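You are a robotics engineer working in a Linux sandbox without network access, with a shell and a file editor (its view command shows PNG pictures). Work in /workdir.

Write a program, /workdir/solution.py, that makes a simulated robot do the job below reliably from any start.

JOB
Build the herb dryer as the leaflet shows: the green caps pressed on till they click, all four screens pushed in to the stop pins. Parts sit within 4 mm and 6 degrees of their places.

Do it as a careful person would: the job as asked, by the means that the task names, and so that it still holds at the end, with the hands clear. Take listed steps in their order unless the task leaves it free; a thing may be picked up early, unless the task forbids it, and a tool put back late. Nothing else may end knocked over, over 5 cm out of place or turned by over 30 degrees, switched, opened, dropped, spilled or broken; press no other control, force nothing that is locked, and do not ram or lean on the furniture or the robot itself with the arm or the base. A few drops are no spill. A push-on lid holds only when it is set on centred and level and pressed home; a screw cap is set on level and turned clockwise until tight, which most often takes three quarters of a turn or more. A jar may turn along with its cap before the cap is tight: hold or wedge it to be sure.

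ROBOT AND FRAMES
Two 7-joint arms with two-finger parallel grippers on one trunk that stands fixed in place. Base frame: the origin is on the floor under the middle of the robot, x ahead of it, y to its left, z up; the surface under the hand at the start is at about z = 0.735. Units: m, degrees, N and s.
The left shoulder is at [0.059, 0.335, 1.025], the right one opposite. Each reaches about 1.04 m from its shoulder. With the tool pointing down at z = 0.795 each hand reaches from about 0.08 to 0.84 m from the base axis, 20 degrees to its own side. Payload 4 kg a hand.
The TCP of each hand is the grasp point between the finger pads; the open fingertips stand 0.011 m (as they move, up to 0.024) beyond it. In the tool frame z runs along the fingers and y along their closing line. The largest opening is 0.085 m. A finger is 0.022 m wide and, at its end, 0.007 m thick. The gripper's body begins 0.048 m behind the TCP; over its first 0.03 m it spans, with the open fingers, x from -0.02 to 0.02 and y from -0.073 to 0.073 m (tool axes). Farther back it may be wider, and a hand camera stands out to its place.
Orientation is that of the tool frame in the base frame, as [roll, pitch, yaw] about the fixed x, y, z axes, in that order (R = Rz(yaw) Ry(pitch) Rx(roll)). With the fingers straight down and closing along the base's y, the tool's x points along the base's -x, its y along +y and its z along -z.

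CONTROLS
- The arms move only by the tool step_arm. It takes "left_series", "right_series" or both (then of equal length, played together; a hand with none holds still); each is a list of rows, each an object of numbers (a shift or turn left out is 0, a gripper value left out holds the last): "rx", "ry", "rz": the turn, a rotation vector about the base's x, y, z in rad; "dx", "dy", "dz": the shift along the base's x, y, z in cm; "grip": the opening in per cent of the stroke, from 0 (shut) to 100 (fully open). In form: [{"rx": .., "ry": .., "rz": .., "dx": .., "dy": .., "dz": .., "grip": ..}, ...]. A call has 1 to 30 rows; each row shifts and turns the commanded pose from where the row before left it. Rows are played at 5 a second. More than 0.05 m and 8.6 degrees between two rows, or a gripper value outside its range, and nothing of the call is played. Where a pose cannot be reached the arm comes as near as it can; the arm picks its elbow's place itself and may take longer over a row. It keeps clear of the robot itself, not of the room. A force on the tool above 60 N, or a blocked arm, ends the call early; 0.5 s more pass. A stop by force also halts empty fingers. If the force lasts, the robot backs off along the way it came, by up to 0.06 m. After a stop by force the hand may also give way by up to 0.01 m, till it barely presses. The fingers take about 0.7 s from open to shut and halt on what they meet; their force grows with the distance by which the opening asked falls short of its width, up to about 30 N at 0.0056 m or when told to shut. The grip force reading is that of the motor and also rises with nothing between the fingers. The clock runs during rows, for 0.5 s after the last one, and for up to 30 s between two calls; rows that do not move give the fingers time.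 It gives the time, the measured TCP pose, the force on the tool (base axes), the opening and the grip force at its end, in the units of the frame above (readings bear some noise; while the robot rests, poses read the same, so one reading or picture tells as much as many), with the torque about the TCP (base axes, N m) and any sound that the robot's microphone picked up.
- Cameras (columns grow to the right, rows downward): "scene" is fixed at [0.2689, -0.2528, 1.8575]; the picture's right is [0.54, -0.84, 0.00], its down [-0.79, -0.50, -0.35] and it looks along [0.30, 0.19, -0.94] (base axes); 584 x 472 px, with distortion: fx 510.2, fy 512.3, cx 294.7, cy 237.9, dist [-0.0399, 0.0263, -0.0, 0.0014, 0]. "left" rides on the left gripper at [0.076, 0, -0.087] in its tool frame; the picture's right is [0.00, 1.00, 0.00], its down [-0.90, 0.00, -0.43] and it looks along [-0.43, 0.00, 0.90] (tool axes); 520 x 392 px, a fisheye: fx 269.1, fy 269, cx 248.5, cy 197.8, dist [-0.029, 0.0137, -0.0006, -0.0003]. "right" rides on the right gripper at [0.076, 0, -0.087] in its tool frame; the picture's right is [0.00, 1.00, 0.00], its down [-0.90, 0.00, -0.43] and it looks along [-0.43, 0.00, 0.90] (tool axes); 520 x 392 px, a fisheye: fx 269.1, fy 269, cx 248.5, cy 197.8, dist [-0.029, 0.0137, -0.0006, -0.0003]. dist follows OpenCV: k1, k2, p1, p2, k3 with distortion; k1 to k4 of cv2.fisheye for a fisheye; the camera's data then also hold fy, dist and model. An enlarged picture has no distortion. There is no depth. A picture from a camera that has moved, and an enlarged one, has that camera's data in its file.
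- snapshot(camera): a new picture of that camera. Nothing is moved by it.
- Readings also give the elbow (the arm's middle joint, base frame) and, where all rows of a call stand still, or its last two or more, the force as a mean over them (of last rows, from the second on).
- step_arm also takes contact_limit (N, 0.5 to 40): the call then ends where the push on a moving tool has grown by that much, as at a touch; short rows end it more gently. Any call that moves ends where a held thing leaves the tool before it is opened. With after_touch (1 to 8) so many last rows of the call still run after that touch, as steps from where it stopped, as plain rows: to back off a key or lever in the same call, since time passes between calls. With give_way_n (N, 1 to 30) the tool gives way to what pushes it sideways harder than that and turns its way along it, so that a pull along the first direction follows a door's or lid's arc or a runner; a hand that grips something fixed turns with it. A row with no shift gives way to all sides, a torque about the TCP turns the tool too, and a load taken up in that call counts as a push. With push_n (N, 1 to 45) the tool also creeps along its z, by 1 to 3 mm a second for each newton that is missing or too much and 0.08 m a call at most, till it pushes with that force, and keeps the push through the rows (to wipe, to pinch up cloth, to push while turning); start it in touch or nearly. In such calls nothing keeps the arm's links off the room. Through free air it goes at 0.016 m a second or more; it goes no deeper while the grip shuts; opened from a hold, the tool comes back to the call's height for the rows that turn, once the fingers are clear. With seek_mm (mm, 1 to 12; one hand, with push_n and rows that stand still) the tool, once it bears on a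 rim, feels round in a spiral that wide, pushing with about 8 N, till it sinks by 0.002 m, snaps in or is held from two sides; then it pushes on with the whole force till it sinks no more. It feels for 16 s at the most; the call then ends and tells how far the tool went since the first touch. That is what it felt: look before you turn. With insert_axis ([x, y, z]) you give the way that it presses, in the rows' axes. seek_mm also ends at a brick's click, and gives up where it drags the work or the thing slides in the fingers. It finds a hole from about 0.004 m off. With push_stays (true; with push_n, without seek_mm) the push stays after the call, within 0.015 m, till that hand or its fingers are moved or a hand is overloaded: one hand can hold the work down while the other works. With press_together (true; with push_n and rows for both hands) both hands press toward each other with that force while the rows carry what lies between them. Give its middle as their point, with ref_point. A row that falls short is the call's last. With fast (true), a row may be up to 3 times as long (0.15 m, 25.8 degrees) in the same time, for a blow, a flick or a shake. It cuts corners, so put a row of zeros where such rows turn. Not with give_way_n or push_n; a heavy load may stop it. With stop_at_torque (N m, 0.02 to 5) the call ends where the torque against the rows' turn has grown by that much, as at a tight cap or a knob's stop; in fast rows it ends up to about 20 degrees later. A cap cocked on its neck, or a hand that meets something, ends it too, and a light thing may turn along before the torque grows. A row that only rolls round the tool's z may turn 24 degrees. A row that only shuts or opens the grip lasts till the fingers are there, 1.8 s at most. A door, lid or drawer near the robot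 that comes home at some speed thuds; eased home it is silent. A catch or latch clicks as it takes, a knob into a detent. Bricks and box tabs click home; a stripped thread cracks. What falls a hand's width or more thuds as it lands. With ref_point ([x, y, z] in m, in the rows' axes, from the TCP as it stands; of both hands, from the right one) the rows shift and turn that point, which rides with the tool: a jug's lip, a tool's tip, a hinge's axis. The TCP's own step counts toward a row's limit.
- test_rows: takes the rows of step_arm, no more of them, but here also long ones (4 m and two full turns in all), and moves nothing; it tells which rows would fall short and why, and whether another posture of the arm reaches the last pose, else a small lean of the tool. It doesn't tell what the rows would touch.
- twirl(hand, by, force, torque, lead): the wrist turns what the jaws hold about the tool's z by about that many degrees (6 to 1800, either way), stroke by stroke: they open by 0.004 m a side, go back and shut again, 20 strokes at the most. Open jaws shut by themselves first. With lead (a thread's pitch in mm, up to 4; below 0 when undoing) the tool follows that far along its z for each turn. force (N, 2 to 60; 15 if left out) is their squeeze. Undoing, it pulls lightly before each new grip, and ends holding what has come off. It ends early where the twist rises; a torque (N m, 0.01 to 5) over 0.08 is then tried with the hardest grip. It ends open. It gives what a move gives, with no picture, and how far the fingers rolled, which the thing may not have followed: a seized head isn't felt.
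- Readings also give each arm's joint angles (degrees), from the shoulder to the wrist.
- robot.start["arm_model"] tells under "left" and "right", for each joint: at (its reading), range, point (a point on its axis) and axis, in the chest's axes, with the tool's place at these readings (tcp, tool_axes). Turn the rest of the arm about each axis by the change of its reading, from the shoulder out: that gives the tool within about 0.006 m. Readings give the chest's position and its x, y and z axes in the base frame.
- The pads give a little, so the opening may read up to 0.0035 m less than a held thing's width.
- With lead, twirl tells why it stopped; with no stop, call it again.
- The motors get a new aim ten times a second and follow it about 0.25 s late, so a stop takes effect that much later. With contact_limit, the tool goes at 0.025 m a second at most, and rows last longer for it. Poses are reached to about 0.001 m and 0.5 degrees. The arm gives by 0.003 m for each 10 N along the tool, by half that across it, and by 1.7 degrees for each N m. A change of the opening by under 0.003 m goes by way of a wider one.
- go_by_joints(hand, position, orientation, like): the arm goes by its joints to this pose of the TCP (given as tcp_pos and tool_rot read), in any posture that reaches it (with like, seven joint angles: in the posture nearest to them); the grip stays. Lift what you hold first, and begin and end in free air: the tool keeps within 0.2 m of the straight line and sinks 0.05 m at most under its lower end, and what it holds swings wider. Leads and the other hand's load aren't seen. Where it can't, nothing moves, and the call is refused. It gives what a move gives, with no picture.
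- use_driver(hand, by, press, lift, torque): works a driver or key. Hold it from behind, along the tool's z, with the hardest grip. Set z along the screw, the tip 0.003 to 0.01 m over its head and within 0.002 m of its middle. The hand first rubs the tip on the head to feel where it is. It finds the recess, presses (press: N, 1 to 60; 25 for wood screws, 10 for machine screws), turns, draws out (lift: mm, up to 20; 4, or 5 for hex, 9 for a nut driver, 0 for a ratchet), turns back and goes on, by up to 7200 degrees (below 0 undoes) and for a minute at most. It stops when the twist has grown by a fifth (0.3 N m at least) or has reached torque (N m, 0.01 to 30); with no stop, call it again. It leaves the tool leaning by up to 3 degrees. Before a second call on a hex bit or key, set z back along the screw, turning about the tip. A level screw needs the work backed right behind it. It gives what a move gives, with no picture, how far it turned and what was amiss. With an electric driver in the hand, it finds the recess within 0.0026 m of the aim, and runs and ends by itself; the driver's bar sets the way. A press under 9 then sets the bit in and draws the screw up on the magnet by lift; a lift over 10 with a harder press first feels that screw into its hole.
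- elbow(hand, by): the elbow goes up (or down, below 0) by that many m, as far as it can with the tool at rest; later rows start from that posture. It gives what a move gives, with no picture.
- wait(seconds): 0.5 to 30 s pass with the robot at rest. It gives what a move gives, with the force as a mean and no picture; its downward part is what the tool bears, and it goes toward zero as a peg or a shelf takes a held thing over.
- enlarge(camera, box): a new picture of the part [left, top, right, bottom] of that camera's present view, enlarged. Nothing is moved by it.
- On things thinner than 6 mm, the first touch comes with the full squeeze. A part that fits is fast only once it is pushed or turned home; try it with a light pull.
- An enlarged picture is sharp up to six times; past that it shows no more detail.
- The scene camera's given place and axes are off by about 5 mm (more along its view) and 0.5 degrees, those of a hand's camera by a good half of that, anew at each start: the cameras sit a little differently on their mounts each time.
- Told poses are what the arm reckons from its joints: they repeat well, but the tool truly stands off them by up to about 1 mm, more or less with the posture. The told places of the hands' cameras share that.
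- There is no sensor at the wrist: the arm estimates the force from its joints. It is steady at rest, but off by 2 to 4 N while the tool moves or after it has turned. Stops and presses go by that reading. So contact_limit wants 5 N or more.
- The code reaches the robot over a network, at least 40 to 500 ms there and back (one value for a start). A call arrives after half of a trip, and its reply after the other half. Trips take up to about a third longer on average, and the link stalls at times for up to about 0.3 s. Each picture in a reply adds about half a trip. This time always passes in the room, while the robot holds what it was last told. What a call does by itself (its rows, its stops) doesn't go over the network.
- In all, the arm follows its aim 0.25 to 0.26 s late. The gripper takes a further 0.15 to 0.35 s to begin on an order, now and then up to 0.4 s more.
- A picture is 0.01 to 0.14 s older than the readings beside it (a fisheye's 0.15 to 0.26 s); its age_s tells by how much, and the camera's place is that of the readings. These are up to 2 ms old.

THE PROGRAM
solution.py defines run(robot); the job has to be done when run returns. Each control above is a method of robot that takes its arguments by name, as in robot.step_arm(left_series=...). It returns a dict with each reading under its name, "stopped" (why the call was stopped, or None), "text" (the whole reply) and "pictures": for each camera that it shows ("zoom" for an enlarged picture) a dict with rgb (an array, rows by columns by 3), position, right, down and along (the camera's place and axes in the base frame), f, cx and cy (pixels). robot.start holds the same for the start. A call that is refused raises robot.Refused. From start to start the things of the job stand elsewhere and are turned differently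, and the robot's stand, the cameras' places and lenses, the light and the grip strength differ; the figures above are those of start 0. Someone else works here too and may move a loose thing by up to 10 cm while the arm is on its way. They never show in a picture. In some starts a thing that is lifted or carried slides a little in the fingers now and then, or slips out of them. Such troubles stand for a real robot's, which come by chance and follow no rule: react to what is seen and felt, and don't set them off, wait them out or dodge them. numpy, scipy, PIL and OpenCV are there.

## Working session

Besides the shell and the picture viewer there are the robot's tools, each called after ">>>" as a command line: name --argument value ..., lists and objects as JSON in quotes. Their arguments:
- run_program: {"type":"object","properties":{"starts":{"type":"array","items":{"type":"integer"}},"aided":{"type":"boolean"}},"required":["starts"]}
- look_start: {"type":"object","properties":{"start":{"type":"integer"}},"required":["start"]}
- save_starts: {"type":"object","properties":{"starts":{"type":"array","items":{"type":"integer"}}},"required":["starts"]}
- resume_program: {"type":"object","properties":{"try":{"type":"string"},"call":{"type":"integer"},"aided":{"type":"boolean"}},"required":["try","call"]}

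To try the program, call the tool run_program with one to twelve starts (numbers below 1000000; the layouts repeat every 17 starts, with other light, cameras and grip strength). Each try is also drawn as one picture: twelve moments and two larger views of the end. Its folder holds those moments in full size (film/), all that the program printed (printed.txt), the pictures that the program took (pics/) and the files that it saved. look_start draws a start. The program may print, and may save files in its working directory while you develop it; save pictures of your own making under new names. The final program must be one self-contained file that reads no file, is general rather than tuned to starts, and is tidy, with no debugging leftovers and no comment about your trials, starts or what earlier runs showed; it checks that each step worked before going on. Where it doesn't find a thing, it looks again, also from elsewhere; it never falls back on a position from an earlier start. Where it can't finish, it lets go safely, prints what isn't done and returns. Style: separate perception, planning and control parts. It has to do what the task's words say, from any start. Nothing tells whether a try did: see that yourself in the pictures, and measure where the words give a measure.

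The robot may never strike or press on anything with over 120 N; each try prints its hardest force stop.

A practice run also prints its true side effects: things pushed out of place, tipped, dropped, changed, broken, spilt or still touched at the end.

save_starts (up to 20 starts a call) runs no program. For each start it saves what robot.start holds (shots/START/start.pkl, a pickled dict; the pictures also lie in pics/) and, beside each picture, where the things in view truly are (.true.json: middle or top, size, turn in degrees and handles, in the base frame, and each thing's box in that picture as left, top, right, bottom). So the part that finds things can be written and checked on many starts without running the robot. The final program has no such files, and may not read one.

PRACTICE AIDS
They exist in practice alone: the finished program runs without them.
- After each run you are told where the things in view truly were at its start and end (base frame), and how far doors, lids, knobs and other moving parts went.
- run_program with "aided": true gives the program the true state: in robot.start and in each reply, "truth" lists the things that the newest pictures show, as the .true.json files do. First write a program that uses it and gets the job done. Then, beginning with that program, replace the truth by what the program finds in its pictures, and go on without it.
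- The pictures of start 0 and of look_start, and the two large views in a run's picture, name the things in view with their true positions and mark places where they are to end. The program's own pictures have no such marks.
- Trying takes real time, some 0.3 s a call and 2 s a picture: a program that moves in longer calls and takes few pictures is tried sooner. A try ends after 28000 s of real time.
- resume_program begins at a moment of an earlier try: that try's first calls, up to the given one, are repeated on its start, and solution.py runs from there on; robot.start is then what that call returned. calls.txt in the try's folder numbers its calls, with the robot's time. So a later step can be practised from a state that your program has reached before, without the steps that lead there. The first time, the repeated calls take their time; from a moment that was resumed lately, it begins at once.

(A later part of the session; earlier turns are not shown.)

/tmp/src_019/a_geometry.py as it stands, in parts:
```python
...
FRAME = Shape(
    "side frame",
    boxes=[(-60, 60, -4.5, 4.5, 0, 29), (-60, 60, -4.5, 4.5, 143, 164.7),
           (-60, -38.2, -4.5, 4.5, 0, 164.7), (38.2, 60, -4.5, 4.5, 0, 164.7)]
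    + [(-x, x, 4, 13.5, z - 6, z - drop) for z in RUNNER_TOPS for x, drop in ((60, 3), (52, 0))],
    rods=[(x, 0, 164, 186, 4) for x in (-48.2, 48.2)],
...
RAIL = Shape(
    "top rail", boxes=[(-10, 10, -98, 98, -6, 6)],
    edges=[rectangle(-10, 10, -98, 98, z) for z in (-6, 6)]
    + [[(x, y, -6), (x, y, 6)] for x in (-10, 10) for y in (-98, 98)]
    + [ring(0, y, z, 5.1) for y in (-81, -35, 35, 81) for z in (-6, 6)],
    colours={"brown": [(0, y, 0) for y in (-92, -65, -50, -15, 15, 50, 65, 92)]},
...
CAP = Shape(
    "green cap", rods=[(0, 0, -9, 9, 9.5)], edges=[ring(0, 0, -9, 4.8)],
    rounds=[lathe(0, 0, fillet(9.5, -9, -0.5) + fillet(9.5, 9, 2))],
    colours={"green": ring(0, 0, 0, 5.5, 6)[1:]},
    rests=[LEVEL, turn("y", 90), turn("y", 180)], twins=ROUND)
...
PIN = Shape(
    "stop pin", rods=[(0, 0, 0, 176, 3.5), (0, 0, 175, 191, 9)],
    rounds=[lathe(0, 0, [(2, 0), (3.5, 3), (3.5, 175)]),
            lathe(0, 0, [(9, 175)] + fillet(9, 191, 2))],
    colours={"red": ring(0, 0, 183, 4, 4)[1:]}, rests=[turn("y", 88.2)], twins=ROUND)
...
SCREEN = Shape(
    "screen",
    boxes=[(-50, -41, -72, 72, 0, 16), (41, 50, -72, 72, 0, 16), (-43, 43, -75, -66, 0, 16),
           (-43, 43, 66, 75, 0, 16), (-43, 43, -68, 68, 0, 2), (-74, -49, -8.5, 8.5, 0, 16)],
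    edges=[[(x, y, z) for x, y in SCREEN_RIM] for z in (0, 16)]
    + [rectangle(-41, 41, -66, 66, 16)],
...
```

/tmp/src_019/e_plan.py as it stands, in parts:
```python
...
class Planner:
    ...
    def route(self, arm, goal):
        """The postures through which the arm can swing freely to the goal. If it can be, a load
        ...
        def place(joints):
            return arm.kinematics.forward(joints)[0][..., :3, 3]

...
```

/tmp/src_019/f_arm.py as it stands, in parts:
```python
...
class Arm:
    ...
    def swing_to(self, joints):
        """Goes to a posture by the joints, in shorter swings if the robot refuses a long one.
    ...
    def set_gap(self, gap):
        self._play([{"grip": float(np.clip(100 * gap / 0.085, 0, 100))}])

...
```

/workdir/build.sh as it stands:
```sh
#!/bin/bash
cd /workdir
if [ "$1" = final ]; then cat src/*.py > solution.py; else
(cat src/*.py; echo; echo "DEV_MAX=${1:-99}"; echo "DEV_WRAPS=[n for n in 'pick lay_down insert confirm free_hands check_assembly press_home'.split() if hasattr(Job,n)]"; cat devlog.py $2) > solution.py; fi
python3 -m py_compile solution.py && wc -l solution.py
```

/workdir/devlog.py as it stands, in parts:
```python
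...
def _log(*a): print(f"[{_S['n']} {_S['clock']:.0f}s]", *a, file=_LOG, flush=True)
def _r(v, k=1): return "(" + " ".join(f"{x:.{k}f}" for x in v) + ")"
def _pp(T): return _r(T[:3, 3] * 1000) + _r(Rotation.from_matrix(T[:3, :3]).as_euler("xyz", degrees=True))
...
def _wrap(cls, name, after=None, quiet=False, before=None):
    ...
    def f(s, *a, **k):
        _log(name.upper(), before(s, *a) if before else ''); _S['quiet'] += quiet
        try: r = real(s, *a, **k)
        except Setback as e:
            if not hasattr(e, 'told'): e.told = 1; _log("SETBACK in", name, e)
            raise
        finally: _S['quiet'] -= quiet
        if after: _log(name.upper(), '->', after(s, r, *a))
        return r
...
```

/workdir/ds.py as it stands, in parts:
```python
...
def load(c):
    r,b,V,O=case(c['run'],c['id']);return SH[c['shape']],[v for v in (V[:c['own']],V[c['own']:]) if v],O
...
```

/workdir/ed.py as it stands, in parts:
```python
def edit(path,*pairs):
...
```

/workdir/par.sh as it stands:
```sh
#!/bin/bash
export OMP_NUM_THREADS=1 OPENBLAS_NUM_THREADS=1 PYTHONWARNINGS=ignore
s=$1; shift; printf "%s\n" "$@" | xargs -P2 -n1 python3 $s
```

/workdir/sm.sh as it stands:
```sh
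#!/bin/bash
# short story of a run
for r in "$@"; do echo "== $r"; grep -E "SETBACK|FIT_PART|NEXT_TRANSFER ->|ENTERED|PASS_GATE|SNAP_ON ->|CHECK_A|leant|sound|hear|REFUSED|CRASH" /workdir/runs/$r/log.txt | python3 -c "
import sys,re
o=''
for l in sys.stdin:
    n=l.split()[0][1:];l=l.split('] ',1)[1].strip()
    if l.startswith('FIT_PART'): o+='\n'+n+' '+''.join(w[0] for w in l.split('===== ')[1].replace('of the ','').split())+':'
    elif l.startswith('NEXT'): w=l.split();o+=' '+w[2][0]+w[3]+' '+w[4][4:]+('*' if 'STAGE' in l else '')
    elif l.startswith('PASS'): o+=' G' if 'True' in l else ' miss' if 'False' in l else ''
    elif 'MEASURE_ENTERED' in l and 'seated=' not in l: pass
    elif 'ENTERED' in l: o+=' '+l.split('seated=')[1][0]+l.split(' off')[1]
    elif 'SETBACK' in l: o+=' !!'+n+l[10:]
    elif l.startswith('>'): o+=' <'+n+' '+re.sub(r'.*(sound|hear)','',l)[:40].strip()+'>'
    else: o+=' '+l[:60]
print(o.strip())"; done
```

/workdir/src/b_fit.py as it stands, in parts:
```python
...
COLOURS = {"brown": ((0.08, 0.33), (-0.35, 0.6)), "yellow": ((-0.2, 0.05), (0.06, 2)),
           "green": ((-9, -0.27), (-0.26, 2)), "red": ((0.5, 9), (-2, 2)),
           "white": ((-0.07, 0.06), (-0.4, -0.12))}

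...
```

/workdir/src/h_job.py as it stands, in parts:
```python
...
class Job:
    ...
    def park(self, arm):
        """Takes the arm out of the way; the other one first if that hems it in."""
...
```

```bash
cd /workdir && python3 - <<'E'
from ed import edit
edit('src/b_fit.py','"red": ((0.5, 9)','"red": ((0.4, 9)','"white": ((-0.07, 0.06), (-0.4, -0.12))','"white": ((-0.09, 0.06), (-0.46, -0.12))')
E
export OMP_NUM_THREADS=1 OPENBLAS_NUM_THREADS=1; (timeout 560 python3 t24.py frame 1 12 > /tmp/a.txt & (timeout 200 python3 t24.py rail 2 10; timeout 350 python3 t24.py screen 2 12) > /tmp/b.txt; wait; cat /tmp/a.txt /tmp/b.txt)
```

```text
8 left side frame (-0.04,0.46) yaw261 rest1 gap32 fra:l0>90,18,c16s0.2(1s)
16 right side frame (-0.14,0.48) yaw92 rest0 gap63 NONE(5s)
4 right side frame (-0.14,0.47) yaw273 rest0 gap22 NONE(5s)
13 right side frame (0.09,-0.46) yaw109 rest0 gap7 NONE(4s)
7 left side frame (-0.17,0.41) yaw224 rest1 gap8 NONE(1s)
16 right side frame (-0.16,0.46) yaw132 rest0 gap47 NONE(4s)
0 right side frame (-0.08,0.47) yaw108 rest1 gap30 NONE(5s)
6 right side frame (0.10,0.44) yaw100 rest1 gap16 NONE(5s)
10 right side frame (0.05,-0.46) yaw112 rest1 gap5 fra:r0>90,18,c16s0.2(0s)
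2 left side frame (-0.18,-0.41) yaw32 rest0 gap15 NONE(4s)
2 left side frame (-0.19,-0.45) yaw313 rest0 gap20 NONE(3s)
0 left side frame (0.10,-0.44) yaw85 rest0 gap15 NONE(1s)
14 rear rail (0.00,0.45) yaw141 rest1 gap19 NONE(19s)
11 rear rail (-0.14,0.37) yaw306 rest1 gap16 NONE(19s)
11 front rail (-0.16,-0.46) yaw300 rest0 gap33 rai:r0>0,17,c6s1.0(1s)
6 rear rail (-0.16,-0.42) yaw161 rest1 gap7 NONE(16s)
16 rear rail (-0.18,0.46) yaw31 rest1 gap24 NONE(18s)
10 rear rail (0.11,-0.44) yaw201 rest0 gap4 rai:r0>0,19,c6s1.0(3s)
15 rear rail (-0.17,-0.48) yaw242 rest0 gap90 rai:r15v>15v,17,c6s1.0(1s)
15 rear rail (0.02,0.38) yaw87 rest1 gap13 NONE(12s)
14 rear rail (0.04,0.45) yaw96 rest1 gap37 NONE(18s)
3 rear rail (0.07,0.44) yaw284 rest1 gap60 NONE(27s)
14 screen 2 (0.00,0.45) yaw141 rest2 gap30 scr:l0>0,23,c4s0.0 scr:l45v>45^,23,c8s1.0(19s)
11 screen 1 (0.02,-0.15) yaw78 rest2 gap21 scr:r15^>15^,25,c4s1.0 scr:l45v>45^,23,c10s1.0(9s)
8 screen 2 (-0.16,-0.46) yaw300 rest0 gap38 scr:l45^>45^,19,c15s1.0(1s)
6 screen 1 (-0.11,-0.47) yaw298 rest2 gap73 scr:r45^>45v,23,c11s0.5(1s)
8 screen 1 (-0.18,0.46) yaw115 rest1 gap63 NONE(3s)
7 screen 1 (0.09,0.44) yaw75 rest0 gap31 scr:l30v>30v,18,c9s0.5(1s)
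1 screen 4 (-0.05,0.16) yaw312 rest2 gap14 scr:l0>90^,23,c15s1.0(1s)
15 screen 1 (-0.18,0.46) yaw221 rest2 gap47 scr:l0>0,23,c4s1.0 scr:l45v>45^,23,c10s1.0(17s)
16 screen 1 (0.11,-0.44) yaw318 rest2 gap61 scr:r0>0,23,c5s1.0 scr:l45v>45^,23,c10s1.0(16s)
10 screen 3 (-0.17,-0.48) yaw326 rest1 gap54 scr:r0>90v,23,c8s0.0 scr:r60v>30^,20,c10s1.0(12s)
14 screen 3 (-0.13,-0.23) yaw295 rest0 gap29 scr:r30v>30v,18,c8s0.5(2s)
7 screen 3 (0.11,0.43) yaw88 rest0 gap35 scr:l15^>15^,19,c10s1.0(1s)
```

```bash
cd /workdir && grep -H "left the fingers" runs/*/log.txt | grep SETBACK | sed 's/runs.//; s/.log.txt//; s/SETBACK in//' | cut -c1-90; echo; ls -d runs/*/ | sed 's/_start.*//' | sort | uniq -c | awk '{printf "%s:%s ",$2,$1}' | sed 's/runs\///g'; echo; cat runs/01[4-9]*/log.txt | grep "MEASURE_LOAD ->" | wc -l;  grep -h "SETBACK" runs/01[689]*/log.txt | sed 's/.*SETBACK in//' | cut -c1-70 | sort | uniq -c | sort -rn
```

```text
009_start0:[124 309s]  pick the side frame left the fingers
015_start2:[74 186s]  pick the side frame left the fingers
016_start25:[894 1547s]  fit_part the screen left the fingers
016_start26:[492 926s]  fit_part the green cap left the fingers
016_start26:[762 1461s]  pick the screen left the fingers
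016_start31:[627 1130s]  pick the stop pin left the fingers
018_start25:[577 1046s]  pick the stop pin left the fingers
018_start25:[632 1150s]  pick the stop pin left the fingers
019_start35:[967 1800s]  fit_part the screen left the fingers
019_start39:[361 692s]  fit_part the green cap left the fingers
019_start48:[905 1838s]  pick the screen left the fingers

002:1 003:1 004:1 005:1 006:1 007:4 008:3 009:3 010:4 011:1 012:1 013:1 014:1 015:6 016:12 017:1 018:12 019:12 
777
     16  pick the fingers did not close on the stop pin
      7  free_hands there is no place to lay a part down
      6  next_transfer no grasp brings the top rail to its place
      6  fit_part no green cap that fits is in sight
      5  pick the screen is not where it was
      4  survey the right arm was stopped: stopped (right hand): the force on 
      4  pick the green cap is not where it was
      4  next_transfer no grasp brings the stop pin to its place
      3  pick the top rail is not where it was
      3  pick the stop pin left the fingers
      3  inspect the stop pin is not where it was
      3  inspect the screen is not where it was
      3  fit_part no screen that fits is in sight
      2  survey the left arm was stopped: stopped (left hand): the held thing 
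      2  pick the stop pin is not where it was
      2  pick the screen left the fingers
      2  fit_part the screen left the fingers
      2  fit_part the green cap left the fingers
      1  pick the hand met something on its way to the screen
      1  pick the fingers did not close on the top rail
      1  pass_gate the stop pin does not sit in the fingers as it should
      1  pass_gate the stop pin does not go in
      1  pass_gate the green cap does not go in
      1  inspect the left arm has no free path
      1  inspect the green cap is not where it was
      1  insert the side frame does not go in
      1  fit_part the left arm has no free path
      1  fit_part no hand gets at the screen
```

```bash
cd /workdir && python3 lg.py 015_start2 66 100 '^fit' | cut -c1-220 | head -40; ./sm.sh 015_start2 009_start0 | cut -c1-200 | head -30; python3 lg.py 009_start0 118 128 '^fit' | cut -c1-200; grep -l "no grasp brings the top rail" runs/*/log.txt
```

```text
66 r J (626.7 -328.2 1055.2) F(-4 2 0) gap24.8
67 r J (666.2 -319.8 952.6) F(0 1 0) gap24.8
70 r rows4(4.3 0 -17.5) L7.0 (670.5 -319.9 933.6) F(-1 0 0) gap24.8
71 r rows7(6.9 -0.6 -25.8) L7.0 (677.2 -320.9 908.2) F(-1 0 0) gap24.8
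72 T frame (681 -318 837) 90.0 1
72 r rows1(0 0 0) grip0 (677.1 -320.7 908.3) F(0 0 -1) gap8.8
74 T frame (680 -317 837) 90.0 2
74 r rows12(0 0.1 70.1) (676.9 -320.2 968.5) F(-1 1 0) gap0.0 stopped in row 12 (right hand): the held thing left the tool; the commanded pose is now the measured one
74 SETBACK in pick the frame left the fingers
74 FREE_HANDS 
74 SURVEY 
75 r J (631.1 -105.7 1033.7) F(-1 0 -1) gap0.0
76 r J (643.7 -162.2 1065.7) F(-3 2 0) gap0.0
77 r rows1(0 0 0) grip100 (643.6 -161.8 1066.1) F(-3 2 0) gap84.8
80 r J (642.6 -472.9 1065.4) F(-4 3 0) gap84.8
83 r J (480.4 -405.7 1171.0) F(-5 3 0) gap84.8
84 r J (300.1 -424.7 1080.0) F(-5 4 1) gap84.8
85 l J (479.2 340.9 1170.8) F(1 -2 -2) gap85.2
86 l J (644.5 193.7 1065.7) F(0 -1 0) gap85.2
89 l J (641.7 455.9 1075.0) F(1 -1 -1) gap85.2
91 SURVEY -missing [] leaflet (888.0 75.3 740.5)(0.2 31.0 -3.6) frame(681 348 837) pin(564 -325 842) pin(568 356 839) screen(724 230 751) screen(534 230 750) screen(715 -207 751) screen(533 -199 751) rail(453 4 746) rail
91 FIT_PART ===== right frame
91 INSPECT 
92 l J (474.7 440.6 1171.8) F(0 -2 -1) gap85.2
93 l J (300.0 455.5 1080.2) F(0 -2 -2) gap85.2
94 r J (442.7 -350.9 1093.3) F(-5 2 2) gap84.8
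95 r J (608.5 -374.3 989.1) F(-5 3 0) gap84.8
98 r J (652.1 -432.6 969.0) F(-6 4 2) gap84.8
100 INSPECT -(680.6 -324.6 743.6)(-2.1 0 -0.3)
100 NEXT_TRANSFER 
100 NEXT_TRANSFER -right 15v/-180>15v/180 area448 cost5.8 (-4.6 0 167.0)(180.0 15.0 180.0)
100 PICK 
== 015_start2
55 rsf: r15v/-180>15v/180 473 !!74 pick the side frame left the fingers
91 rsf: r15v/-180>15v/180 448 T(-0.3 0.4 0.8)(-0.0 -0.1 -0.2)
145 lsf: l15v/180>15v/180 473 T(0.7 -0.3 1.2)(0.2 -0.2 -0.1)
200 rr: l30v/-90>30v/90 125 T(0.7 0.1 -0.1)(0.2 -0.3 -0.0)
273 fr: !!282 next_transfer no grasp brings the top rail to its place
322 fr: l28/90>0/-90 105 T(0.5 -0.7 -0.1)(0.3 -0.3 -0.1)
390 rcrr: r15v/90>15v/180 264 <428 d: snap> SNAP_ON -> right cap of the rear rail True
431 lcrr: l15v/135>15v/135 264 <468 d: snap> SNAP_ON -> left cap of the rear rail True
471 rcfr: r15v/60>15v/150 264 <512 d: snap> SNAP_ON -> right cap of the front rail True
515 lcfr: l15v/-135>15v/-165 264 <555 d: snap> SNAP_ON -> left cap of the front rail True
558 rsp: r30v/105>30v/-165 177 T(0.2 1.3 1.5)(-0.1 -0.6 -0.0)UNSEEN T(2.1 1.2 -0.9)(-0.5 0.0 0.0)
645 lsp: l29v/-91>30v/165 177 T(0.4 -0.5 1.7)(-0.2 -0.5 0.0)UNSEEN T(1.7 -0.1 -0.5)(-0.0 0.1 0.0)
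735 s1: r30v/180>30v/180 169 T(1.5 -0.5 -0.3)(0.1 -0.3 -0.3)
784 s2: l45^/-0>45^/-0 168 T(1.2 -0.5 0.2)(0.1 -0.0 -0.0)
837 s3: l15^/-61>15^/-0 247 F(2.6 5.8 -0.9)(-0.2 0.0 -0.0) T(1.5 -0.7 -0.0)(0.1 -0.0 0.1)
906 s4: r30^/98>30^/-0 169 REFUSED go_by_joints it found no way there; nothing moved {' T(1.3 0.2 0.0)(0.4 -0.1 0.2) CHECK_ASSEMBLY
979 lsf: T(0.4 -0.7 0.7)(-0.0 -0.0 -0.3)
== 009_start0
63 rsf: r1/-0>0/0 484 T(-0.4 2.9 0.5)(-1.2 0.1 -0.1)
107 lsf: l15v/180>15v/180 496 !!124 pick the side frame left the fingers
140 lsf: l15v/179>15v/180 496 T(-0.3 -0.3 0.5)(0.0 -0.2 0.1)
186 rr: r15v/-90>15v/-90 176 T(0.8 0.9 0.8)(0.0 -1.8 0.1)
239 fr: r15v/90>15v/90 176 T(-0.1 -0.3 0.4)(-0.2 -0.8 -0.3)
286 rcrr: r45^/60>45v/90 144* r15^/91>75v/60 188 <350 d: snap stopped in row 7 (right hand): t> T(0.4 0.2 -0.2)(0.8 0.2 0.0)
363 lcrr: l15v/90>15v/135 204 T(0.3 0.6 -0.2)(-0.1 -0.7 0.0)
409 rcfr: r0/60>0/60 252 <440 d: snap> T(0.4 0.2 -0.1)(0.1 -0.3 -0.0)
451 lcfr: l0/-15>0/-75 252 T(0.4 0.0 -0.8)(-0.2 0.4 -0.0)
493 rsp: r30v/59>30v/165 184 T(-1.1 -1.5 -0.9)(0.3 -0.1 0.0)
605 lsp: l29v/-90>30v/165 184 T(-1.8 1.3 0.4)(0.3 -0.3 0.0)
120 l rows3(5.5 -0.1 -17.1) L7.0 (620.5 252.1 934.1) F(-1 0 2) gap25.2
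121 l rows7(7.0 0.6 -26.0) L7.0 (627.6 253.0 907.9) F(-1 0 -1) gap25.2
122 l rows1(0 0 0) grip0 (627.5 252.8 907.8) F(-1 0 -1) gap8.7
124 T frame (632 248 837) -90.0 2
124 l rows12(0 -0.1 70.1) (627.7 253.1 954.3) F(0 0 -1) gap0.0 stopped in row 10 (left hand): the held thing left the tool; the commanded pose is now the measured one
124 SETBACK in pick the frame left the fingers
124 FREE_HANDS 
124 SURVEY 
125 l J (626.0 281.3 1026.1) F(0 1 -2) gap0.0
126 l J (593.4 93.8 1065.7) F(-1 3 -3) gap0.0
127 l rows1(0 0 0) grip100 (593.8 94.4 1065.9) F(-1 1 -2) gap85.2
runs/015_start2/log.txt
runs/015_start8/log.txt
runs/016_start19/log.txt
runs/016_start20/log.txt
```

```bash
cd /workdir && cat > x_drop.py <<'E'

# practice only: lets parts fall on their way, to exercise the recovery
import zlib as _z
_travel = Job.travel; _D = {}
def _drop(s, arm, goal):
    if not _D:
        rng = np.random.default_rng(_z.crc32(np.asarray(arm.first_picture['rgb']).tobytes()))
        first = [FRAME, RAIL, PIN][rng.choice(3, p=(.45, .35, .2))]; order = [FRAME, RAIL, PIN, SCREEN]
        _D.update({sh: (rng.integers(2) * (sh is not SCREEN), rng.uniform(0, 1)) for sh in order[order.index(first):]}, x=0)
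    sh = arm.load and arm.load.shape
    if sh in _D and sum(p.shape is sh for p in s.place.fitted) == _D[sh][0]:
        f = _D.pop(sh)[1]; s.park(arm.other); s.parked.discard(arm)
        r = [arm.joints] + s.planner.route(arm, goal); k = f * (len(r) - 1)
        for q in r[1:int(k) + 1]: arm.swing_to(q)
        arm.swing_to(r[int(k)] + (k % 1) * (r[int(k) + 1] - r[int(k)]))
        _log('DROP', sh.name, f, _pp(arm.load.pose)); print('DROP', sh.name, round(f, 2), _r(arm.load.middle * 1000, 0))
        arm.set_gap(arm.gap + 0.006); arm.set_gap(0)
    _travel(s, arm, goal)
Job.travel = _drop
_steps = assembly_steps
def assembly_steps(base): return [s for s in _steps(base) if s.shape is not CAP][:7]
Job.check_assembly = lambda s: None
Job.ATTEMPTS = 4
E
./build.sh 9 x_drop.py; rm -rf /tmp/src_020; cp -r src /tmp/src_020; timeout 500 ./par.sh fake.py 6 | cut -c1-600
```

```text
2608 solution.py
6 clock 1580 pics 298 swings 343 cpu 313 fra:r1>0,26,c5|66 fra:l1>0,26,c4|66 rai:l0>0,17,c7|67 rai:r0>0,17,c5|55 cap:r15v>15v,12,c9 [route 3 19s]|81 cap:l15v>15v,12,c7|62h0.5 cap:r0>0,12,c7|71h0.5 cap:l0>0,12,c6|34 pin:r30v>30v,15,c7|71 pin:l15v>15v,16,c7|73 scr:l30v>30v,18,c10 [foot 6] [route 3 33s]|88 scr:l15^>15^,17,c9 [foot 3] [route 2 41s]|96h0.5 scr:l15^>15^,18,c8|80 scr:r15v>75^,18,c9*(15s) scr:r45v>45^,23,c8 [foot 3] [route 4 23s]|75 The herb dryer is built.
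```

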